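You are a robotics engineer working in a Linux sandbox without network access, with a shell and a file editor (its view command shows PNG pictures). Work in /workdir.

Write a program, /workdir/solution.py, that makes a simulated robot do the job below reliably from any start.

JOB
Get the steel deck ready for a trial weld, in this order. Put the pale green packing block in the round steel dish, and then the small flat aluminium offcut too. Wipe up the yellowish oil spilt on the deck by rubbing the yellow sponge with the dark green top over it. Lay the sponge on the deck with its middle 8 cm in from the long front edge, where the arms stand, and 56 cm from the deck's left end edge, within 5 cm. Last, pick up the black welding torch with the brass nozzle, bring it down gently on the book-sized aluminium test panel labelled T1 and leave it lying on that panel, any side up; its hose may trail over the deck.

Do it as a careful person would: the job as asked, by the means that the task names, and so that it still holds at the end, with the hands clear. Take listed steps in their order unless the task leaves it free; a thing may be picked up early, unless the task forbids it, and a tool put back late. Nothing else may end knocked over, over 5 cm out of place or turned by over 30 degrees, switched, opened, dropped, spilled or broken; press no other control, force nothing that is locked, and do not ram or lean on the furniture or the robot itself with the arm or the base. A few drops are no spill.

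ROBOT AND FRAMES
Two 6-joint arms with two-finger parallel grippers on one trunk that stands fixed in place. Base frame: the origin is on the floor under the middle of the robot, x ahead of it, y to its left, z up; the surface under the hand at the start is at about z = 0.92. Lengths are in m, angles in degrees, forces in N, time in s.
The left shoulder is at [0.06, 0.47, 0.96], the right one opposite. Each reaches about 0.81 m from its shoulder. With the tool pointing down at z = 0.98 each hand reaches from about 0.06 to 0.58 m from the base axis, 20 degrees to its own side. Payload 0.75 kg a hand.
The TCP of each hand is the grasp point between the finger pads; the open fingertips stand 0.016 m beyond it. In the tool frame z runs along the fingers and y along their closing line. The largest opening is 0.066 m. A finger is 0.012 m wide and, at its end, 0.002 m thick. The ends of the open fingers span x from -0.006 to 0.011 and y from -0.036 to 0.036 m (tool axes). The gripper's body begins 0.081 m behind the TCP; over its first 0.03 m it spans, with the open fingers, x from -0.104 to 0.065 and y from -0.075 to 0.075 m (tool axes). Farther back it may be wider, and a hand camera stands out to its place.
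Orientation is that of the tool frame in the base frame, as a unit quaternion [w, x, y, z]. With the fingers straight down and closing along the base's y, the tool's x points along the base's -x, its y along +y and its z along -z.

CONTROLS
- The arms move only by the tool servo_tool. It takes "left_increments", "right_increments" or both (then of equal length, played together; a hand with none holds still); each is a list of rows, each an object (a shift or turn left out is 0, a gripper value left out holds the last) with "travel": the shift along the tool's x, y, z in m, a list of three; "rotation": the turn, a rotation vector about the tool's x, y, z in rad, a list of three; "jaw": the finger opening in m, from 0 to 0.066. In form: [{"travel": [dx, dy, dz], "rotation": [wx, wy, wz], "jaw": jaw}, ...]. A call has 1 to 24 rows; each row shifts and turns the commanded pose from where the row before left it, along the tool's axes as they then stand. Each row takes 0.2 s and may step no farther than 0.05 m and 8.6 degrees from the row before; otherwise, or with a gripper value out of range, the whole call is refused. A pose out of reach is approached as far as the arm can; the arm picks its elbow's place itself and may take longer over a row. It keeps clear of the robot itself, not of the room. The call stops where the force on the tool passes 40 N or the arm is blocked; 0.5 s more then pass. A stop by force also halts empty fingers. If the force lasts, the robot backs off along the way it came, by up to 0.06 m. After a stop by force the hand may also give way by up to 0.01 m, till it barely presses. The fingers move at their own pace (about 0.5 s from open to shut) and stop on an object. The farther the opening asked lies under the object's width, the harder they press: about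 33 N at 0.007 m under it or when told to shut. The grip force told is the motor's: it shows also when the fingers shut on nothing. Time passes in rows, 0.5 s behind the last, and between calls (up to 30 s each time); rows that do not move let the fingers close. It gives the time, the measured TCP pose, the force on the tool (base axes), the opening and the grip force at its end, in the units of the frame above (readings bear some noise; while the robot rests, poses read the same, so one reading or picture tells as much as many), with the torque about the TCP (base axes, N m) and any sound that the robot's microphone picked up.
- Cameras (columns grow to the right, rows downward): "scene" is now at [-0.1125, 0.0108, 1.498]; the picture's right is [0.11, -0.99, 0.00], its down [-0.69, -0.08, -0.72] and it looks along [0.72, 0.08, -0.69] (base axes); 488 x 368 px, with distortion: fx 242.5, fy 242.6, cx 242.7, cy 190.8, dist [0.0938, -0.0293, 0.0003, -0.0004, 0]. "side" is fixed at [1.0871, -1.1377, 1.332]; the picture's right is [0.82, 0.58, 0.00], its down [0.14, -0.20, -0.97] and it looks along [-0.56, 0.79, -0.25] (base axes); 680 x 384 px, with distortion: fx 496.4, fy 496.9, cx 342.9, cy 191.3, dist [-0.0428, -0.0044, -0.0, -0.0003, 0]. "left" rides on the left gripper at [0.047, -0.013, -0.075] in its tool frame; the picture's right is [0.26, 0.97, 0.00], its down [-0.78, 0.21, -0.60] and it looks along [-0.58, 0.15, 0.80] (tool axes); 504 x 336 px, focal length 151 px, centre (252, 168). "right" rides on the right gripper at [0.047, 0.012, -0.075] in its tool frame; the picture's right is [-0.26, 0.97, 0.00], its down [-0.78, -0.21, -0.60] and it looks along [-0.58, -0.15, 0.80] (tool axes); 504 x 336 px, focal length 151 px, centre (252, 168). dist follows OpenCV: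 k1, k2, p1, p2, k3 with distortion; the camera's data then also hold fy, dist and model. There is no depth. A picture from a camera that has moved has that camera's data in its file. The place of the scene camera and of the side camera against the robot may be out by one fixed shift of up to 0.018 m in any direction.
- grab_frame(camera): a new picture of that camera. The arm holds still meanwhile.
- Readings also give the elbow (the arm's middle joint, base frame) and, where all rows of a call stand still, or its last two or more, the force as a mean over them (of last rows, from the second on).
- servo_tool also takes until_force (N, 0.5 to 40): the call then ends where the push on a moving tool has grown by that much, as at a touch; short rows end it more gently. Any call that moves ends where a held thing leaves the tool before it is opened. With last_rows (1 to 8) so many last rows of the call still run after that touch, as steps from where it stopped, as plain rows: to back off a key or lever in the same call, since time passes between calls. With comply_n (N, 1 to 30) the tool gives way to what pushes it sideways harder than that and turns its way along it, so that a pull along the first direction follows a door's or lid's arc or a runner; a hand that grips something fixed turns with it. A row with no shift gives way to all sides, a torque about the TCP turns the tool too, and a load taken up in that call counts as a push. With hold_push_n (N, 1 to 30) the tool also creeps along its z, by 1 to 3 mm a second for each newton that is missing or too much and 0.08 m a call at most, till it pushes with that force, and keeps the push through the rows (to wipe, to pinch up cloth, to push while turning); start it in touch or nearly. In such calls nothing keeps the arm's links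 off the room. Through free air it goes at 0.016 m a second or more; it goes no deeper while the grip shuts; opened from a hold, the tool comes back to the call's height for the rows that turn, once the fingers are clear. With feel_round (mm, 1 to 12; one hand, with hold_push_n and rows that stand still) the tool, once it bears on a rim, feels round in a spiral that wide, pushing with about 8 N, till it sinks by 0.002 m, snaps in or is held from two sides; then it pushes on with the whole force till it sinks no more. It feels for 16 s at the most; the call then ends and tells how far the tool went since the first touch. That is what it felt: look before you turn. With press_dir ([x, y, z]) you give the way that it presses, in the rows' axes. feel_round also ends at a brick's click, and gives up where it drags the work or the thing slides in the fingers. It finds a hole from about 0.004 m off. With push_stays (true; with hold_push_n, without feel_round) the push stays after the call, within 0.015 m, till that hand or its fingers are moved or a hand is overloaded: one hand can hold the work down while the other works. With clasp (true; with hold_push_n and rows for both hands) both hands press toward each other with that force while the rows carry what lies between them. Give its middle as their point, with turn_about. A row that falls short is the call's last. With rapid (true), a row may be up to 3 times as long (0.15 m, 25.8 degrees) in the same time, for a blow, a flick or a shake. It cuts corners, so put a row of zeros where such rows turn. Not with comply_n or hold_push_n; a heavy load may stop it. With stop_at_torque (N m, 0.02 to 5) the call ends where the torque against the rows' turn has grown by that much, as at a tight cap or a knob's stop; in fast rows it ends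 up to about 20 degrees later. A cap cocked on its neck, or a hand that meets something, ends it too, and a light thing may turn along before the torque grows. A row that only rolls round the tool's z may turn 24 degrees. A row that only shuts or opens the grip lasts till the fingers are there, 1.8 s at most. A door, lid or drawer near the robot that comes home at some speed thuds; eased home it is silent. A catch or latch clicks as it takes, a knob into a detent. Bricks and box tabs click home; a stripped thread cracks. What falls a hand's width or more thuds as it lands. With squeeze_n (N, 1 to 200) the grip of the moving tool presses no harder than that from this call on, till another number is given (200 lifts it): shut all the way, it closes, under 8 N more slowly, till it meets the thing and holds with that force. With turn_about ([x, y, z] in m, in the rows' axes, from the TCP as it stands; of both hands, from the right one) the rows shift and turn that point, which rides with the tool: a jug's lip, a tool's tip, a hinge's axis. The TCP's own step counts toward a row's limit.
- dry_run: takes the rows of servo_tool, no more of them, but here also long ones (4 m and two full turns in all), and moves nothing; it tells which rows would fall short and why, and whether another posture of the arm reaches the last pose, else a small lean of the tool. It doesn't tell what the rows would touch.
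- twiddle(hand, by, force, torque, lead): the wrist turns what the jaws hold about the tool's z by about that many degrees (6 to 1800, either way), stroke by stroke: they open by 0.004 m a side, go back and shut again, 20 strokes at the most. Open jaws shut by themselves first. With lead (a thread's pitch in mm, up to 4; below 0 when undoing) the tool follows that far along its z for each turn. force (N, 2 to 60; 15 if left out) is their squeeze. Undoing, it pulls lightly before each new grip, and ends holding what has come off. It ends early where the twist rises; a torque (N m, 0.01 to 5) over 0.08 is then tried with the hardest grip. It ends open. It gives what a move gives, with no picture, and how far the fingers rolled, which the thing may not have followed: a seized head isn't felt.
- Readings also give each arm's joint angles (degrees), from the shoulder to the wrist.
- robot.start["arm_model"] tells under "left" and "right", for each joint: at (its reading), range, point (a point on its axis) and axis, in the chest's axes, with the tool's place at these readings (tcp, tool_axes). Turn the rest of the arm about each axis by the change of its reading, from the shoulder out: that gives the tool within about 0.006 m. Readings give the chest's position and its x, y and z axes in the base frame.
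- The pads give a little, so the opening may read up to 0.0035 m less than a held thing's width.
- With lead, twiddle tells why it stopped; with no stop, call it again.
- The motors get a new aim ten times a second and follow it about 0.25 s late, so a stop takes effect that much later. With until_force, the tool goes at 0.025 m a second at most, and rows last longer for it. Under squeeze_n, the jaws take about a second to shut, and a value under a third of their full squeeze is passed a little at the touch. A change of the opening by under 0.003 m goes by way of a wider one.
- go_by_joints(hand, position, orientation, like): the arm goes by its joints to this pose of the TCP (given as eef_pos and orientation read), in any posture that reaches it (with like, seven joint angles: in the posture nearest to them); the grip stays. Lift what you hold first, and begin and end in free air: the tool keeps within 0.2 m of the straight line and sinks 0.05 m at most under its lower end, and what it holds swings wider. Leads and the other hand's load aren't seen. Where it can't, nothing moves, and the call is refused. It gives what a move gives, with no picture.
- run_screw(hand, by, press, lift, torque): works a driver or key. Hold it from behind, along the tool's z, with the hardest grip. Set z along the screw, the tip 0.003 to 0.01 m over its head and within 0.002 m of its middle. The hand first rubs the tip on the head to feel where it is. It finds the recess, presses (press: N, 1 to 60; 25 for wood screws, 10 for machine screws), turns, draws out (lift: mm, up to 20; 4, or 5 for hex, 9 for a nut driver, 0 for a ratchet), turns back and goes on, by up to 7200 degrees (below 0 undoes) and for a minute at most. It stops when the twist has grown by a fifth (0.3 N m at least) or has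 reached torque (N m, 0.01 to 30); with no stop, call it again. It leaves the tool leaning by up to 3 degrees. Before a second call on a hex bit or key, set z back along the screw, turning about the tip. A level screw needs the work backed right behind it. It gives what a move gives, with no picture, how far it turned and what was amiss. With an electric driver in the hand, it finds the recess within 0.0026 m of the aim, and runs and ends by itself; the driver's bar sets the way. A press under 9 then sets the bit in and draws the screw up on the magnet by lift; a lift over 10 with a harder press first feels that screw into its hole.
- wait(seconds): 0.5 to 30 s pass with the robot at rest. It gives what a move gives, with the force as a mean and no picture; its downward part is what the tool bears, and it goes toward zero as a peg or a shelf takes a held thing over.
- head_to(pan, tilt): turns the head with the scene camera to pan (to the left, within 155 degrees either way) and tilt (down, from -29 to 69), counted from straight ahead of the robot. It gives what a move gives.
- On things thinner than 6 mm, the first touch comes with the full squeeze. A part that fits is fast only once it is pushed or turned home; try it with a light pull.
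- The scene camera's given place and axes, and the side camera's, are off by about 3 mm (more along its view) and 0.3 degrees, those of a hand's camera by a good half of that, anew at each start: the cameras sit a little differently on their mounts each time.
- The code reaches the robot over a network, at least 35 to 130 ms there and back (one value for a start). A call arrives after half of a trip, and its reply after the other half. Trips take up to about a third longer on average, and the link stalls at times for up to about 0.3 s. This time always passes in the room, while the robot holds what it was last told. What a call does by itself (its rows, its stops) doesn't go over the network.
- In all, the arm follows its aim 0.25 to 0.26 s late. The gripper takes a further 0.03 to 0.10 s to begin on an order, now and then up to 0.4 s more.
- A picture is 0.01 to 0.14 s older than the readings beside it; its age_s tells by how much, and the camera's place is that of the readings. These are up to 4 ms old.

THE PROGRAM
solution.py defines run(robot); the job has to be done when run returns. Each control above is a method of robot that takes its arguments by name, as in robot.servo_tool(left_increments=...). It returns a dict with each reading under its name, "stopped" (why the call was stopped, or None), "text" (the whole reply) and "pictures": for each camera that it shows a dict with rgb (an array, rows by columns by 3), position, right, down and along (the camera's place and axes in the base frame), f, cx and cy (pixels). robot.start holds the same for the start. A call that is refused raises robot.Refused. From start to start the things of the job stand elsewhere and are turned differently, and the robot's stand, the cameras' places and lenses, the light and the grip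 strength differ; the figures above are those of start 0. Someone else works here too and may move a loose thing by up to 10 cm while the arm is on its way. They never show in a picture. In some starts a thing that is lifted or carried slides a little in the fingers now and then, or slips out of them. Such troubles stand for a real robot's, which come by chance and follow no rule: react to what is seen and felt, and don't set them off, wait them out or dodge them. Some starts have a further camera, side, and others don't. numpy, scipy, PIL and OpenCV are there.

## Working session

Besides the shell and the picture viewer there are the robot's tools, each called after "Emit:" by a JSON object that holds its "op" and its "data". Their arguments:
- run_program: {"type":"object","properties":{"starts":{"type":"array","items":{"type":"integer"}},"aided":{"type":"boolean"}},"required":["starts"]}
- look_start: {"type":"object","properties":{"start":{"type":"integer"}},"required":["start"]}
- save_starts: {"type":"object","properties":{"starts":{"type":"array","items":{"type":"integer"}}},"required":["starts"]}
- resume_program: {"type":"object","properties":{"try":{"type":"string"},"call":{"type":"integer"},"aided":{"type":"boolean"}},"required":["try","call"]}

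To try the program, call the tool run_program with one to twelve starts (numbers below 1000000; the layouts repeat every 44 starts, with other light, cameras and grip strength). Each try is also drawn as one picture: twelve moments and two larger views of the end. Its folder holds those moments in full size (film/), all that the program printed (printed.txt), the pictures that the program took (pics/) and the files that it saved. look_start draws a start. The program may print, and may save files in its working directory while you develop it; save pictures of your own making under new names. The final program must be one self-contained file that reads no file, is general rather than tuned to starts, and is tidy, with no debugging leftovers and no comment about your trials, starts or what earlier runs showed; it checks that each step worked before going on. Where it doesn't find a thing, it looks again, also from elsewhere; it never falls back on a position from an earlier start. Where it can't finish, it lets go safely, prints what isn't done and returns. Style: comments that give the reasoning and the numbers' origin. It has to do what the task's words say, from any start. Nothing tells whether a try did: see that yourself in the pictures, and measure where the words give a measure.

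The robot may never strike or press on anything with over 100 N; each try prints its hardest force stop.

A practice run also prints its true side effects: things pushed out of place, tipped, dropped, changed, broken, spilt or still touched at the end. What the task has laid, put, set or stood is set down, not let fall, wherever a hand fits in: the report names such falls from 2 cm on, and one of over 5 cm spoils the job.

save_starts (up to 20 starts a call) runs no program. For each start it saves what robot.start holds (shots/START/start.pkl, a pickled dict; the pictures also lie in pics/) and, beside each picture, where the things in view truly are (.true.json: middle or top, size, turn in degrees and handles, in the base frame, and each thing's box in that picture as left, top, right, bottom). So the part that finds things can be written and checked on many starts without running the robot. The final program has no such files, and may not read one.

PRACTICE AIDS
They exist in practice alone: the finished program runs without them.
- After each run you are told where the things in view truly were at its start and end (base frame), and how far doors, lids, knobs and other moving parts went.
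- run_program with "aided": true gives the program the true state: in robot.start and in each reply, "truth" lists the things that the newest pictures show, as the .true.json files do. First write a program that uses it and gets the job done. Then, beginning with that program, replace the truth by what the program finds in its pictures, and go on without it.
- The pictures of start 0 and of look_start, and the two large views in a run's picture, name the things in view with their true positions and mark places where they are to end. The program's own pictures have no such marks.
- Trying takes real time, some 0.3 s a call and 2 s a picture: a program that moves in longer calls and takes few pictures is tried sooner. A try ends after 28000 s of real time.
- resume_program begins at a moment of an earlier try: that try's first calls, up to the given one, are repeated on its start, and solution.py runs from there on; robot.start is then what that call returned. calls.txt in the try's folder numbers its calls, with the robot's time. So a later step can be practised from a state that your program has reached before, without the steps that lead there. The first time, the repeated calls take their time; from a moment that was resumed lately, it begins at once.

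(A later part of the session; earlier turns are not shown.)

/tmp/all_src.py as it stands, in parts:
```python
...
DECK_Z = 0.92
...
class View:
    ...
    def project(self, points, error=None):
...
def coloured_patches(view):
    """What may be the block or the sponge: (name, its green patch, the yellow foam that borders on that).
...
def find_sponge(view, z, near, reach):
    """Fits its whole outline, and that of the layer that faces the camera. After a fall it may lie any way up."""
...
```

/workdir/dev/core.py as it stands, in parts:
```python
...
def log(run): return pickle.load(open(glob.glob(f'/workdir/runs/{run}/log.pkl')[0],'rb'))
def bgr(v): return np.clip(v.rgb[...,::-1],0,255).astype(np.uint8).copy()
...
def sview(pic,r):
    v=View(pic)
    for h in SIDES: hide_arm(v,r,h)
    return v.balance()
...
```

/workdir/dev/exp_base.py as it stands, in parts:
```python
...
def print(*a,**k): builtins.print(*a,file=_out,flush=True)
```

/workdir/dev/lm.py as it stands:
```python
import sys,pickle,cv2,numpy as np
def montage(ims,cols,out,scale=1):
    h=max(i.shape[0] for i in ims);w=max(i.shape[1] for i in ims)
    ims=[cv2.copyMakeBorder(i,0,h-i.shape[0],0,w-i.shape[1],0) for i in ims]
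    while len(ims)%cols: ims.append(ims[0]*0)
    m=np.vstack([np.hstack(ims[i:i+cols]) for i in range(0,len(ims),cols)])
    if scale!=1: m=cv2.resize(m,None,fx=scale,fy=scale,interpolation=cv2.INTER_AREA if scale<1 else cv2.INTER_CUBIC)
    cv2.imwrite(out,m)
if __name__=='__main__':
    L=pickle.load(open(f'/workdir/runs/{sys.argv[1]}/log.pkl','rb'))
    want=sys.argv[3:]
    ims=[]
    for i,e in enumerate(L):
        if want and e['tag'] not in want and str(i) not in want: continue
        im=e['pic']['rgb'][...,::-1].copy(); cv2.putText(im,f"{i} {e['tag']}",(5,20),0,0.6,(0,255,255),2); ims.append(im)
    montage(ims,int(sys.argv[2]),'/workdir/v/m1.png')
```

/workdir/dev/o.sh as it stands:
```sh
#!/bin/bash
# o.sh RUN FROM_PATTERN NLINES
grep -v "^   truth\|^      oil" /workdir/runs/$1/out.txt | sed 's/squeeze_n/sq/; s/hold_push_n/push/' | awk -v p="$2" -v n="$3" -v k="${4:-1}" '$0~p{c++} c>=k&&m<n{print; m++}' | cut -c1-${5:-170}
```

Emit:
{"op": "run_program", "data": {"starts": [71,48,4,9], "aided": true}}

```text
start 71: the program ran to its end; ended at 457 s after 452 calls; force stops 0; side effects: none; picture: runs/016_start71/film.png
truly, at the start (base frame, m): packing block middle [0.296, -0.298, 0.95], turned -76.0 degrees; steel parts dish middle [0.293, 0.068, 0.941], turned -164.0 degrees; aluminium offcut middle [0.323, -0.404, 0.945], turned -76.0 degrees; sponge middle [0.545, -0.017, 0.936]; steel deck top [0.57, -0.3, 0.92], turned -90.0 degrees; welding torch middle [0.641, -0.442, 0.938], turned -90.0 degrees; aluminium test panel middle [0.33, -0.351, 0.931], turned -76.0 degrees; pliers middle [0.342, 0.299, 0.928], turned -90.0 degrees; gas nozzle middle [0.54, -0.352, 0.93], turned -90.0 degrees
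truly, at the end (base frame, m): packing block middle [0.296, -0.298, 0.95], turned -76.0 degrees; steel parts dish middle [0.293, 0.068, 0.941], turned -164.0 degrees; aluminium offcut middle [0.323, -0.404, 0.945], turned -76.0 degrees; sponge middle [0.486, 0.111, 0.936]; steel deck top [0.57, -0.3, 0.92], turned -90.0 degrees; welding torch middle [0.641, -0.442, 0.938], turned -90.0 degrees; aluminium test panel middle [0.33, -0.351, 0.931], turned -76.0 degrees; scouring pad middle [0.66, 0.19, 0.925], turned -78.0 degrees; pliers middle [0.342, 0.299, 0.928], turned -90.0 degrees; gas nozzle middle [0.54, -0.352, 0.93], turned -90.0 degrees; spray bottle middle [0.85, 0.12, 1.055], turned 70.0 degrees; spray bottle trigger middle [0.837, 0.085, 1.145], turned to -0.0 degrees (shut 0.0, open 20.0); torch trigger middle [0.662, -0.453, 0.939], slid to -0.0 (shut 0.0, open 0.005)
truly, parts that move: torch trigger slides from 0 (shut) to 5 (open) mm: -0 at the start, -0 to -0 on the way, -0 at the end; spray bottle trigger turns from 0 (shut) to 20 (open) degrees: -0 at the start, -0 to -0 on the way, -0 at the end
0 G(sponge left p55 r0 o-10) g 9.1 [0.492, 0.12, 0.936] 57
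1 G(sponge left p35 r0 o0) g 8.3 [0.489, 0.112, 0.936] 115
2 G(sponge left p50 r0 o0) g 8.1 [0.493, 0.106, 0.936] 167
3 20 SETBACK a finger has caught the sponge's edge 186
    P(0.487,0.098,0.920,-43 w60)
4 5 SETBACK the left hand lost its grip 233
    P(0.491,0.104,0.920,148 w60)
5 G(sponge left p30 r0 o0) g 7.6 [0.488, 0.115, 0.936] 294
6 G(sponge left p45 r0 o0) g 7.7 [0.491, 0.111, 0.936] 403
7 G(sponge left p20 r0 o0) g 7.5 [0.486, 0.111, 0.936] 452

start 48: the program crashed; ended at 36 s after 32 calls; force stops 0; side effects: sponge is still touched; sponge was laid on the spill, not wiped over it; picture: runs/016_start48/film.png
truly, at the start (base frame, m): packing block middle [0.354, -0.273, 0.95], turned -103.0 degrees; steel parts dish middle [0.307, 0.084, 0.941], turned 159.0 degrees; aluminium offcut middle [0.329, -0.38, 0.945], turned -103.0 degrees; sponge middle [0.475, 0.109, 0.936]; steel deck top [0.57, -0.3, 0.92], turned -90.0 degrees; welding torch middle [0.641, -0.442, 0.938], turned -90.0 degrees; aluminium test panel middle [0.36, -0.336, 0.931], turned -103.0 degrees; pliers middle [0.342, 0.299, 0.928], turned -90.0 degrees; gas nozzle middle [0.541, -0.351, 0.93], turned -90.0 degrees; orange air valve lever middle [0.665, 0.797, 1.111], turned to 0.0 degrees (shut 0.0, open 90.0); scouring pad middle [0.66, 0.19, 0.925], turned -78.0 degrees; torch trigger middle [0.663, -0.452, 0.939], slid to -0.0 (shut 0.0, open 0.005)
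truly, at the end (base frame, m): packing block middle [0.354, -0.273, 0.95], turned -103.0 degrees; steel parts dish middle [0.307, 0.084, 0.941], turned 159.0 degrees; aluminium offcut middle [0.329, -0.38, 0.945], turned -103.0 degrees; sponge middle [0.476, 0.11, 0.937]; steel deck top [0.57, -0.3, 0.92], turned -90.0 degrees; welding torch middle [0.641, -0.442, 0.938], turned -90.0 degrees; aluminium test panel middle [0.36, -0.336, 0.931], turned -103.0 degrees; scouring pad middle [0.66, 0.19, 0.925], turned -78.0 degrees; pliers middle [0.342, 0.299, 0.928], turned -90.0 degrees; gas nozzle middle [0.541, -0.351, 0.93], turned -90.0 degrees; spray bottle middle [0.85, 0.12, 1.055], turned 70.0 degrees; spray bottle trigger middle [0.837, 0.085, 1.145], turned to -0.0 degrees (shut 0.0, open 20.0); torch trigger middle [0.663, -0.452, 0.939], slid to -0.0 (shut 0.0, open 0.005)
truly, parts that move: orange air valve lever turns from 0 (shut) to 90 (open) degrees: 0 at the start, 0 to 0 on the way, 0 at the end; torch trigger slides from 0 (shut) to 5 (open) mm: -0 at the start, -0 to -0 on the way, -0 at the end; spray bottle trigger turns from 0 (shut) to 20 (open) degrees: -0 at the start, -0 to -0 on the way, -0 at the end
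Traceback (most recent call last):
  File "solution.py", line 1695, in run
    try: _run(s)
         ~~~~^^^
  File "solution.py", line 1611, in run
    job.stage(grip,job.held_size,lambda g:float(g.side!='left'));home=job.known['sponge']
    ~~~~~~~~~^^^^^^^^^^^^^^^^^^^^^^^^^^^^^^^^^^^^^^^^^^^^^^^^^^^
  File "solution.py", line 1670, in g
    try: r=f(self,*a,**k)
           ~^^^^^^^^^^^^^
  File "solution.py", line 1252, in stage
    cost += np.min([np.where(np.abs(wrap(yaw + flip - outward[option.side])) < 1.45,
            ~~~~~~^^^^^^^^^^^^^^^^^^^^^^^^^^^^^^^^^^^^^^^^^^^^^^^^^^^^^^^^^^^^^^^^^^
ValueError: zero-size array to reduction operation minimum which has no identity

start 4: the program crashed; ended at 40 s after 34 calls; force stops 0; side effects: sponge is still touched; sponge was laid on the spill, not wiped over it; picture: runs/016_start4/film.png
truly, at the start (base frame, m): packing block middle [0.354, -0.273, 0.95], turned -103.0 degrees; steel parts dish middle [0.307, 0.084, 0.941], turned 159.0 degrees; aluminium offcut middle [0.329, -0.38, 0.945], turned -103.0 degrees; sponge middle [0.475, 0.109, 0.936]; steel deck top [0.57, -0.3, 0.92], turned -90.0 degrees; welding torch middle [0.641, -0.442, 0.938], turned -90.0 degrees; aluminium test panel middle [0.36, -0.336, 0.931], turned -103.0 degrees; pliers middle [0.342, 0.299, 0.928], turned -90.0 degrees; gas nozzle middle [0.541, -0.351, 0.93], turned -90.0 degrees; torch trigger middle [0.663, -0.452, 0.939], slid to -0.0 (shut 0.0, open 0.005)
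truly, at the end (base frame, m): packing block middle [0.354, -0.273, 0.95], turned -103.0 degrees; steel parts dish middle [0.307, 0.084, 0.941], turned 159.0 degrees; aluminium offcut middle [0.329, -0.38, 0.945], turned -103.0 degrees; sponge middle [0.477, 0.11, 0.937]; steel deck top [0.57, -0.3, 0.92], turned -90.0 degrees; welding torch middle [0.641, -0.442, 0.938], turned -90.0 degrees; aluminium test panel middle [0.36, -0.336, 0.931], turned -103.0 degrees; scouring pad middle [0.66, 0.19, 0.925], turned -78.0 degrees; pliers middle [0.342, 0.299, 0.928], turned -90.0 degrees; gas nozzle middle [0.541, -0.351, 0.93], turned -90.0 degrees; spray bottle middle [0.85, 0.12, 1.055], turned 70.0 degrees; spray bottle trigger middle [0.837, 0.086, 1.145], turned to -0.0 degrees (shut 0.0, open 20.0); torch trigger middle [0.663, -0.452, 0.939], slid to -0.0 (shut 0.0, open 0.005)
truly, parts that move: torch trigger slides from 0 (shut) to 5 (open) mm: -0 at the start, -0 to -0 on the way, -0 at the end; spray bottle trigger turns from 0 (shut) to 20 (open) degrees: -0 at the start, -0 to -0 on the way, -0 at the end
Traceback (most recent call last):
  File "solution.py", line 1695, in run
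    try: _run(s)
         ~~~~^^^
  File "solution.py", line 1611, in run
    job.stage(grip,job.held_size,lambda g:float(g.side!='left'));home=job.known['sponge']
    ~~~~~~~~~^^^^^^^^^^^^^^^^^^^^^^^^^^^^^^^^^^^^^^^^^^^^^^^^^^^
  File "solution.py", line 1670, in g
    try: r=f(self,*a,**k)
           ~^^^^^^^^^^^^^
  File "solution.py", line 1252, in stage
    cost += np.min([np.where(np.abs(wrap(yaw + flip - outward[option.side])) < 1.45,
            ~~~~~~^^^^^^^^^^^^^^^^^^^^^^^^^^^^^^^^^^^^^^^^^^^^^^^^^^^^^^^^^^^^^^^^^^
ValueError: zero-size array to reduction operation minimum which has no identity

start 9: the program crashed; ended at 60 s after 48 calls; force stops 0; side effects: sponge was laid on the spill, not wiped over it; picture: runs/016_start9/film.png
truly, at the start (base frame, m): packing block middle [0.353, -0.078, 0.95], turned -108.0 degrees; steel parts dish middle [0.3, 0.346, 0.941], turned 68.0 degrees; aluminium offcut middle [0.32, -0.182, 0.945], turned -108.0 degrees; sponge middle [0.478, 0.341, 0.936]; steel deck top [0.57, -0.05, 0.92], turned -90.0 degrees; welding torch middle [0.641, -0.192, 0.938], turned -90.0 degrees; aluminium test panel middle [0.354, -0.141, 0.931], turned -108.0 degrees; pliers middle [0.342, 0.549, 0.928], turned -90.0 degrees; scouring pad middle [0.66, 0.44, 0.925], turned -78.0 degrees; brass earth block middle [0.506, -0.79, 0.958], turned -90.0 degrees; rubber pad middle [0.5, -0.79, 0.923], turned -88.0 degrees
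truly, at the end (base frame, m): packing block middle [0.353, -0.078, 0.95], turned -108.0 degrees; steel parts dish middle [0.3, 0.346, 0.941], turned 68.0 degrees; aluminium offcut middle [0.32, -0.182, 0.945], turned -108.0 degrees; sponge middle [0.485, 0.345, 0.953]; steel deck top [0.57, -0.05, 0.92], turned -90.0 degrees; welding torch middle [0.641, -0.192, 0.938], turned -90.0 degrees; aluminium test panel middle [0.354, -0.141, 0.931], turned -108.0 degrees; pliers middle [0.342, 0.549, 0.928], turned -90.0 degrees; brass earth block middle [0.506, -0.79, 0.958], turned -90.0 degrees; scouring pad middle [0.66, 0.44, 0.925], turned -78.0 degrees
truly, parts that move: spray bottle trigger turns from 0 (shut) to 20 (open) degrees: -0 at the start, -0 to -0 on the way, -0 at the end
0 20 SETBACK the left hand lost its grip 30
Traceback (most recent call last):
  File "solution.py", line 1604, in run
    try: grip=job.take('sponge',lambda g:0.0).squared()
              ~~~~~~~~^^^^^^^^^^^^^^^^^^^^^^^
  File "solution.py", line 1670, in g
    try: r=f(self,*a,**k)
           ~^^^^^^^^^^^^^
  File "solution.py", line 1156, in take
    self.close_in(arm, grip, planned.yaw)
    ~~~~~~~~~~~~~^^^^^^^^^^^^^^^^^^^^^^^^
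  File "solution.py", line 1670, in g
    try: r=f(self,*a,**k)
           ~^^^^^^^^^^^^^
  File "solution.py", line 1190, in close_in
    arm.shut(hold.shut_to * pose.size[1], hold.squeeze, pose)
    ~~~~~~~~^^^^^^^^^^^^^^^^^^^^^^^^^^^^^^^^^^^^^^^^^^^^^^^^^
  File "solution.py", line 801, in shut
    self.check_hold()
    ~~~~~~~~~~~~~~~^^
  File "solution.py", line 809, in check_hold
    raise Setback(f"the {self.side} hand lost its grip")
<run_path>.Setback: the left hand lost its grip

During handling of the above exception, another exception occurred:

Traceback (most recent call last):
  File "solution.py", line 1695, in run
    try: _run(s)
         ~~~~^^^
  File "solution.py", line 1618, in run
    print(k,pitch,'SETBACK',e,robot.n);job.let_go();job.survey('sponge');print('   ',_f(job.known['sponge']))
                                                    ~~~~~~~~~~^^^^^^^^^^
  File "solution.py", line 1670, in g
    try: r=f(self,*a,**k)
           ~^^^^^^^^^^^^^
  File "solution.py", line 1111, in survey
    raise Setback("can't see the " + " or the ".join(missing))
<run_path>.Setback: can't see the sponge
```

```bash
cd /workdir && dev/o.sh 016_start9 "> close_in" 42 1 150 | grep -v "0.942"; dev/o.sh 016_start9 "> survey" 22 2 150 | grep -i "sponge"; awk '/^  #(29[0-9]|3[0-9][0-9]|40[0-3]) /||/^[<>]/&&f{f=1; print} /#404 /{exit}' runs/016_start71/out.txt | cut -c1-130 | tail -75
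```

```text
> close_in left G(sponge left p20 r0 o0) 0.174
  #10 15.0 l2  [0.4618, 0.3372, 1.0001] d[1, 1, -1] t[-0.2, 0.2] F[1, 0, 5] e99 w=0.066 g=0.0 
> sight left sponge
  #11 PIC 2 left sight:sponge
      find_sponge 0.98 P(0.480,0.339,0.920,-170 w60) [-0.5  0.3] 0.0
< sight P(0.480,0.339,0.920,-170 w60)
  #12 17.5 l2  [0.4672, 0.3364, 0.982] d[-1, -1, 0] t[-0.2, 0.4] F[0, -2, 6] e100 w=0.066 g=0.0 
> sight left sponge
  #13 PIC 3 left sight:sponge
      find_sponge 0.98 P(0.479,0.339,0.920,-170 w60) [0.2 0.3] 0.7
< sight P(0.479,0.339,0.920,-170 w60)
  #14 19.8 l1  [0.4692, 0.3373, 0.9721] d[-2, 0, -1] t[0.0, 0.5] F[1, 0, 6] e101 w=0.066 g=0.1 
  #15 20.5 l1  [0.4691, 0.3379, 0.9713] d[-3, 0, -2] t[0.1, 0.5] F[-4, 2, 2] e101 w=0.066 g=0.1 
  #16 21.3 l1  [0.4697, 0.3392, 0.97] d[-4, 1, -5] t[0.2, 0.7] F[-14, 6, -2] e101 w=0.066 g=0.1 
  #17 22.1 l1  [0.4715, 0.3389, 0.9719] d[-3, 2, -6] t[0.4, 0.8] F[-13, 6, -3] e100 w=0.066 g=0.0 
> sight left sponge
  #18 PIC 4 left sight:sponge
      find_sponge 0.97 P(0.479,0.340,0.920,10 w60) [-0.   0.2] 0.7
< sight P(0.479,0.340,0.920,10 w60)
  #19 24.5 l1  [0.4719, 0.3387, 0.9722] d[-2, 2, -4] t[0.3, 0.8] F[-7, 4, 0] e100 w=0.066 g=0.1 
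  #20 25.2 l1  [0.4716, 0.3368, 0.9723] d[-2, 1, -2] t[0.2, 0.6] F[-1, 0, 5] e100 w=0.066 g=0.1 
  #21 26.0 l1  [0.4717, 0.3366, 0.9715] d[-1, -1, -1] t[0.2, 0.5] F[2, -1, 6] e100 w=0.066 g=0.1 
  #22 26.8 l1  [0.4727, 0.338, 0.9662] d[-2, -1, 0] t[0.0, 0.4] F[1, -1, 7] e101 w=0.066 g=0.1 
  #23 27.6 l1  [0.4735, 0.3383, 0.9643] d[-1, -1, 0] t[0.0, 0.4] F[1, 0, 9] e101 w=0.066 g=0.1 
  #24 28.4 l1  [0.4761, 0.3388, 0.9585] d[-1, -1, 1] t[0.2, 0.3] F[1, -1, 8] e102 w=0.066 g=0.1 
  #25 29.2 l1  [0.4771, 0.3399, 0.9566] d[0, -1, 1] t[0.2, 0.3] F[-1, 0, 8] e102 w=0.066 g=0.0 
  #26 29.9 l1  [0.4788, 0.34, 0.9498] d[0, 0, 2] t[0.1, 0.2] F[2, 0, 6] e102 w=0.066 g=0.2 
  #27 30.7 l1  [0.4791, 0.3397, 0.9456] d[0, 0, -1] t[0.1, 0.4] F[1, 0, 7] e102 w=0.066 g=0.2 
  #28 31.5 l1  [0.479, 0.3397, 0.9453] d[0, 0, -3] t[0.3, 0.4] F[-2, 1, 1] e102 w=0.066 g=0.1 
  #29 37.1 l1 {'sq': 200} [0.4783, 0.3398, 0.9437] d[-1, 0, -5] t[0.0, 0.7] F[1, -1, 4] e102 w=0.0352 g=0.5 
  #30 37.9 l1  [0.4783, 0.3398, 0.9436] d[-1, 0, -5] t[0.0, 0.7] F[1, -1, 4] e102 w=0.0352 g=0.5 
<! close_in the left hand lost its grip
<! take the left hand lost its grip
> let_go
  #31 38.9 l1 {'sq': 200} [0.4782, 0.3399, 0.9434] d[-1, 0, -5] t[0.0, 0.7] F[-3, 1, 1] e102 w=0.066 g=0.1 
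  #32 40.5 l5  [0.4769, 0.3411, 0.9709] d[-3, 1, -22] t[1.0, 2.6] F[1, -1, -9] e98 w=0.066 g=0.0 
  #33 41.5 l2  [0.4783, 0.3404, 0.9871] d[-1, 1, -22] t[1.0, 2.7] F[2, -1, -9] e95 w=0.066 g=0.2 
  #34 42.4 l1  [0.4782, 0.3403, 0.9891] d[-1, 0, -20] t[1.0, 2.4] F[8, -2, -3] e95 w=0.05 g=0.1 
  #35 43.6 l3  [0.4714, 0.3383, 1.0173] d[1, 1, -20] t[1.3, 2.4] F[2, 0, -8] e92 w=0.066 g=0.1 
> survey sponge
  #40 PIC 5 scene survey:sponge
      find_sponge 0.55 P(0.481,0.343,0.920,28 w32)
      find_sponge 0.53 P(0.458,0.329,0.942,28 w32)
  #42 PIC 6 scene survey:sponge
      find_sponge 0.57 P(0.484,0.342,0.920,25 w32)
      find_sponge 0.49 P(0.457,0.329,0.942,25 w32)
  #44 PIC 7 scene survey:sponge
      find_sponge 0.62 P(0.482,0.343,0.920,29 w32)
      find_sponge 0.60 P(0.458,0.328,0.942,29 w32)
  #46 PIC 8 scene survey:sponge
      find_sponge 0.54 P(0.484,0.344,0.920,28 w32)
      find_sponge 0.51 P(0.461,0.331,0.942,28 w32)
  #48 PIC 9 scene survey:sponge
      find_sponge 0.57 P(0.484,0.344,0.920,28 w32)
      find_sponge 0.54 P(0.462,0.331,0.942,29 w32)
<! survey can't see the sponge
  #330 334.1 l1  [0.4841, 0.1114, 0.9587] d[1, -2, 12] t[-0.8, -0.6] F[3, -2, 7] e97 w=0.0351 g=5.8 
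  #331 334.9 l1  [0.4834, 0.1117, 0.9568] d[0, -2, 14] t[-0.9, -0.7] F[3, -2, 9] e98 w=0.0354 g=6.0 
  #332 335.6 l1  [0.4846, 0.111, 0.9536] d[1, -2, 15] t[-1.0, -0.9] F[1, -2, 9] e98 w=0.0354 g=6.1 
  #333 336.4 l1  [0.4852, 0.1107, 0.9515] d[2, -3, 17] t[-1.2, -0.9] F[2, -2, 9] e98 w=0.0354 g=6.0 
  #334 337.1 l1  [0.4855, 0.1106, 0.9495] d[2, -3, 19] t[-1.3, -1.2] F[2, -2, 11] e98 w=0.0354 g=5.4 
  #335 337.9 l1  [0.4854, 0.1112, 0.9483] d[2, -2, 13] t[-1.1, -1.1] F[-1, 0, 6] e98 w=0.0354 g=5.9 
  #336 340.1 l1 {'squeeze_n': 200} [0.4854, 0.1098, 0.95] d[2, -3, 15] t[-1.6, -1.3] F[-1, 0, 0] e98 w=0.0659 g=0.1 
  #337 341.7 l5  [0.4814, 0.1149, 0.9607] d[-2, 2, -16] t[1.0, 1.0] F[-2, 0, -9] e96 w=0.0659 g=0.1 
  #338 343.1 l4  [0.4821, 0.1141, 0.992] d[-1, 1, -17] t[0.9, 0.9] F[-2, 0, -10] e92 w=0.0659 g=0.1 
  #339 344.7 l1  [0.4835, 0.1139, 0.995] d[0, 1, -14] t[1.0, 0.8] F[10, -6, -3] e92 w=0.0475 g=4.0 
  #340 346.0 l1  [0.4843, 0.1131, 0.9943] d[1, 0, -2] t[0.2, 0.3] F[8, -6, 0] e93 w=0.0489 g=3.9 
  #341 347.4 l1  [0.4847, 0.1131, 0.9913] d[1, 0, 7] t[-0.4, -0.4] F[2, -2, 3] e94 w=0.0537 g=2.4 
  #342 348.7 l1  [0.483, 0.1135, 0.9825] d[0, 0, 10] t[-0.8, -0.7] F[4, -2, 6] e96 w=0.0483 g=3.3 
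  #343 350.0 l1  [0.4846, 0.1129, 0.9704] d[1, 0, 10] t[-0.7, -0.7] F[1, -1, 5] e96 w=0.0532 g=2.9 
  #344 351.4 l1  [0.4855, 0.1124, 0.96] d[2, -1, 11] t[-0.6, -0.7] F[0, 1, 6] e97 w=0.0489 g=3.3 
  #345 352.9 l1  [0.486, 0.1118, 0.9568] d[3, -1, 12] t[-0.9, -0.8] F[1, 0, 4] e97 w=0.0497 g=6.0 
  #346 353.9 l1  [0.4851, 0.1122, 0.9541] d[2, -1, 13] t[-0.9, -0.7] F[-5, 1, 0] e98 w=0.054 g=2.0 stopped in row 1 (left hand): t
  #347 355.2 l1  [0.4854, 0.1116, 0.9508] d[2, -2, 10] t[-0.6, -0.8] F[-7, 4, 4] e98 w=0.0537 g=2.2 
  #348 356.5 l1  [0.486, 0.1105, 0.9504] d[3, -3, 14] t[-1.0, -1.0] F[0, 1, 6] e98 w=0.0491 g=3.4 
  #349 357.8 l1  [0.486, 0.1101, 0.9476] d[3, -3, 15] t[-0.9, -1.1] F[4, -2, 6] e98 w=0.0537 g=2.3 
  #350 359.1 l1  [0.4863, 0.1097, 0.9445] d[3, -4, 16] t[-1.1, -1.2] F[2, 0, 7] e98 w=0.0491 g=3.8 
  #351 360.8 l1  [0.4861, 0.1102, 0.9412] d[3, -3, 16] t[-1.1, -1.2] F[0, 1, 9] e99 w=0.0478 g=4.3 
  #352 362.0 l1  [0.4872, 0.1095, 0.9392] d[4, -4, 18] t[-1.3, -1.4] F[5, -2, 10] e99 w=0.0486 g=4.2 
  #353 362.9 l1  [0.4876, 0.1098, 0.9371] d[4, -3, 20] t[-1.3, -1.4] F[2, 0, 9] e99 w=0.0537 g=3.3 
  #354 364.0 l1  [0.4889, 0.1106, 0.9338] d[5, -3, 21] t[-1.3, -1.6] F[1, 2, 7] e99 w=0.0486 g=5.3 
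  #355 365.6 l1  [0.4882, 0.1087, 0.9336] d[5, -5, 25] t[-1.7, -1.8] F[1, -1, 13] e99 w=0.0537 g=1.2 
  #356 367.1 l1  [0.488, 0.109, 0.9338] d[5, -4, 21] t[-1.5, -1.8] F[2, -2, 8] e99 w=0.0491 g=3.9 
  #357 368.3 l1 {'squeeze_n': 200} [0.4879, 0.109, 0.9337] d[4, -4, 21] t[-1.3, -1.7] F[-5, 2, -2] e99 w=0.0659 g=0.2 
  #358 370.1 l6  [0.4818, 0.1141, 0.9558] d[-2, 1, -16] t[1.3, 1.0] F[-2, 0, -10] e96 w=0.0659 g=0.4 
  #359 371.5 l4  [0.4832, 0.1132, 0.9915] d[0, 0, -16] t[1.1, 1.1] F[-2, 0, -10] e92 w=0.0659 g=0.3 
  #360 372.6 l1  [0.4833, 0.114, 0.9932] d[0, 1, -15] t[1.3, 1.0] F[-3, 0, -3] e92 w=0.0502 g=4.5 
  #361 373.5 l1  [0.4852, 0.1119, 0.995] d[2, -1, -1] t[0.4, 0.2] F[11, -7, 3] e92 w=0.0502 g=4.9 
  #362 374.2 l1  [0.4859, 0.1116, 0.9918] d[2, -2, 8] t[-0.3, -0.4] F[6, -3, 6] e93 w=0.0502 g=5.1 
  #363 375.0 l1  [0.4849, 0.1123, 0.9835] d[1, -1, 12] t[-0.6, -0.7] F[3, -2, 7] e95 w=0.0502 g=5.0 
  #364 375.7 l1  [0.4853, 0.1124, 0.9724] d[2, -1, 13] t[-0.6, -0.7] F[4, -1, 7] e96 w=0.0502 g=4.8 
  #365 376.5 l1  [0.4864, 0.1121, 0.9597] d[3, -1, 12] t[-0.6, -0.7] F[5, -1, 6] e97 w=0.0502 g=4.4 
  #366 377.3 l1  [0.4867, 0.1116, 0.9561] d[3, -2, 12] t[-0.6, -0.7] F[4, -1, 7] e97 w=0.0502 g=4.5 
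  #367 378.0 l1  [0.4867, 0.1116, 0.9524] d[3, -2, 13] t[-0.6, -0.7] F[4, -1, 7] e97 w=0.0502 g=4.5 
  #368 378.8 l1  [0.4867, 0.1115, 0.9473] d[3, -2, 11] t[-0.6, -0.7] F[3, -1, 6] e98 w=0.0502 g=4.5 
  #369 379.5 l1  [0.4875, 0.1108, 0.9438] d[4, -2, 12] t[-0.6, -0.7] F[4, 0, 7] e98 w=0.0502 g=4.6 
  #370 380.3 l1  [0.4868, 0.1109, 0.9402] d[3, -2, 12] t[-0.6, -0.7] F[4, 0, 6] e98 w=0.0502 g=4.7 
  #371 381.0 l1  [0.4866, 0.1113, 0.9355] d[3, -2, 12] t[-0.6, -0.7] F[3, -1, 5] e98 w=0.0502 g=4.4 
  #372 382.2 l1  [0.4863, 0.11, 0.9345] d[3, -3, 15] t[-1.0, -0.9] F[-5, 1, 1] e99 w=0.051 g=5.0 stopped in row 1 (left hand): the
  #373 383.0 l1  [0.4867, 0.1105, 0.9337] d[3, -3, 14] t[-1.2, -1.2] F[7, -3, 11] e99 w=0.0505 g=3.3 
  #374 383.7 l1  [0.4861, 0.1108, 0.9336] d[3, -2, 10] t[-1.0, -1.2] F[0, -2, 2] e99 w=0.051 g=4.0 
  #375 384.7 l1 {'squeeze_n': 200} [0.4826, 0.1084, 0.9338] d[-1, -5, 10] t[-0.8, -0.8] F[-2, -2, 5] e99 w=0.0653 g=0.2 
  #376 386.5 l6  [0.4814, 0.1146, 0.9643] d[-2, 1, -18] t[1.4, 1.1] F[-1, 0, -9] e95 w=0.0659 g=0.4 
  #377 387.6 l3  [0.4823, 0.1141, 0.9919] d[-1, 1, -18] t[1.4, 1.1] F[-2, 0, -9] e92 w=0.0659 g=0.4 
  #378 388.8 l1  [0.4821, 0.1136, 0.9932] d[-1, 0, -17] t[1.2, 1.2] F[-1, 0, 1] e92 w=0.0535 g=3.1 stopped in row 1 (left hand): t
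  #379 389.7 l1  [0.4819, 0.1135, 0.9936] d[-2, 0, -17] t[1.1, 1.2] F[-2, 0, 1] e92 w=0.054 g=2.9 stopped in row 1 (left hand): th
  #380 390.5 l1  [0.4815, 0.1129, 0.994] d[-2, 0, -16] t[1.0, 1.2] F[-1, 0, 0] e92 w=0.0502 g=4.9 stopped in row 1 (left hand): th
  #381 392.2 l1  [0.4834, 0.1126, 0.9974] d[0, -1, -13] t[0.8, 1.0] F[-2, 1, -1] e92 w=0.051 g=4.7 stopped in row 1 (left hand): t
  #382 392.9 l1  [0.4834, 0.1143, 0.996] d[0, 1, -14] t[1.5, 1.0] F[5, -3, -5] e92 w=0.051 g=4.7 
  #383 393.7 l1  [0.4853, 0.1135, 0.9946] d[2, 0, -4] t[0.6, 0.1] F[12, -8, 3] e92 w=0.051 g=5.1 
  #384 394.6 l1  [0.4849, 0.1138, 0.9898] d[1, 1, 3] t[0.1, -0.3] F[6, -4, 5] e94 w=0.051 g=5.0 
  #385 395.4 l1  [0.4838, 0.1144, 0.9843] d[0, 1, 10] t[-0.3, -0.7] F[3, -2, 8] e95 w=0.051 g=4.8 
  #386 396.1 l1  [0.4847, 0.1139, 0.9727] d[1, 1, 10] t[-0.3, -0.7] F[3, -1, 7] e96 w=0.051 g=4.5 
  #387 397.0 l1  [0.4858, 0.1133, 0.9597] d[2, 0, 9] t[-0.3, -0.7] F[4, -1, 6] e97 w=0.051 g=4.5 
  #388 397.7 l1  [0.4858, 0.113, 0.9562] d[2, 0, 10] t[-0.2, -0.8] F[4, -1, 6] e97 w=0.051 g=4.5 
  #389 398.5 l1  [0.4857, 0.1126, 0.9524] d[2, -1, 10] t[-0.3, -0.6] F[3, 0, 6] e97 w=0.051 g=4.7 
  #390 399.2 l1  [0.4855, 0.1132, 0.948] d[2, 0, 10] t[-0.3, -0.7] F[3, -1, 6] e98 w=0.051 g=4.9 
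  #391 400.0 l1  [0.4856, 0.1134, 0.9445] d[2, 0, 10] t[-0.3, -0.7] F[4, 0, 7] e98 w=0.051 g=4.2 
  #392 400.8 l1  [0.4851, 0.1133, 0.9409] d[2, 0, 11] t[-0.4, -0.7] F[3, -1, 6] e99 w=0.051 g=4.7 
  #393 401.5 l1  [0.4844, 0.1132, 0.9355] d[1, 0, 9] t[-0.3, -0.6] F[3, -2, 6] e99 w=0.051 g=4.6 
  #394 402.3 l1  [0.485, 0.1132, 0.9343] d[2, 0, 12] t[-0.6, -0.9] F[2, 0, 9] e99 w=0.051 g=4.5 
  #395 403.1 l1  [0.4854, 0.1128, 0.9341] d[2, 0, 16] t[-0.9, -1.0] F[2, 0, 10] e99 w=0.051 g=4.7 
  #396 403.8 l1  [0.4856, 0.1125, 0.9338] d[2, -1, 19] t[-1.0, -1.2] F[1, 2, 12] e100 w=0.051 g=3.6 
  #397 404.6 l1  [0.4856, 0.1127, 0.9336] d[2, -1, 15] t[-0.9, -1.1] F[-5, 4, 7] e100 w=0.051 g=3.6 
  #398 405.9 l1 {'squeeze_n': 200} [0.4854, 0.1124, 0.9337] d[2, -1, 15] t[-1.0, -1.2] F[-2, 0, -2] e100 w=0.0659 g=0.0 
  #399 407.7 l6  [0.4822, 0.115, 0.9594] d[-1, 2, -18] t[1.4, 1.2] F[-1, 0, -10] e96 w=0.0659 g=0.0 
  #400 409.0 l4  [0.4835, 0.114, 0.9911] d[0, 1, -19] t[1.3, 1.4] F[-2, 0, -10] e92 w=0.0659 g=0.0 
  #401 410.2 l1  [0.4837, 0.114, 0.9919] d[0, 1, -18] t[1.3, 1.3] F[1, 0, -9] e92 w=0.05 g=0.2 
  #402 411.4 l3  [0.475, 0.1299, 1.0211] d[3, -1, -11] t[0.9, 0.5] F[15, -11, 2] e93 w=0.0659 g=0.0 
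  #403 PIC 35 scene 
> take sponge .
```

```bash
cd /workdir/dev && cat > t38.py <<'E'
from core import *
ims=[]
for a in sys.argv[1:]:
    r,k=a.split(':');e=log(r)[int(k)];v=sview(e['pic'],e['r']);c=np.array(e['truth']['sponge']['centre']);u=v.project(c).astype(int)
    s,p,_=find_sponge(v,DECK_Z,c,.2);print(a,s,p and p.size)
    sl=(slice(u[1]-25,u[1]+25),slice(u[0]-30,u[0]+30));up=lambda x:cv2.resize(x[sl],None,fx=6,fy=6,interpolation=cv2.INTER_NEAREST)
    m=np.zeros(v.rgb.shape,np.uint8)
    for n,g,f in coloured_patches(v):
        if n=='sponge': m[g]=(0,200,0);m[f]=(0,200,200)
    g=v.green/np.maximum(v.value,.3);y=v.yellow/np.maximum(v.value,.3)
    cm=lambda a,s:cv2.applyColorMap(np.uint8(np.clip(a/s,0,1)*255),cv2.COLORMAP_TURBO)
    ims+=[up(bgr(v)),up(m),up(cm(g,.4)),up(cm(y,.8))]
montage(ims,4,'/workdir/v/m1.png')
E
python3 t38.py 016_start9:5 014_start48:31 014_start67:22 014_start47:45; grep -c "w=0.0[45]... g=[2-6]" ../runs/016_start71/out.txt
```

```text
016_start9:5 0.552835786830994 (0.09, 0.032, 0.066)
014_start48:31 0.8714439199223449 (0.09, 0.032, 0.066)
014_start67:22 0.7843414074438328 (0.09, 0.032, 0.066)
014_start47:45 0.921065396028304 (0.09, 0.032, 0.066)
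0
```

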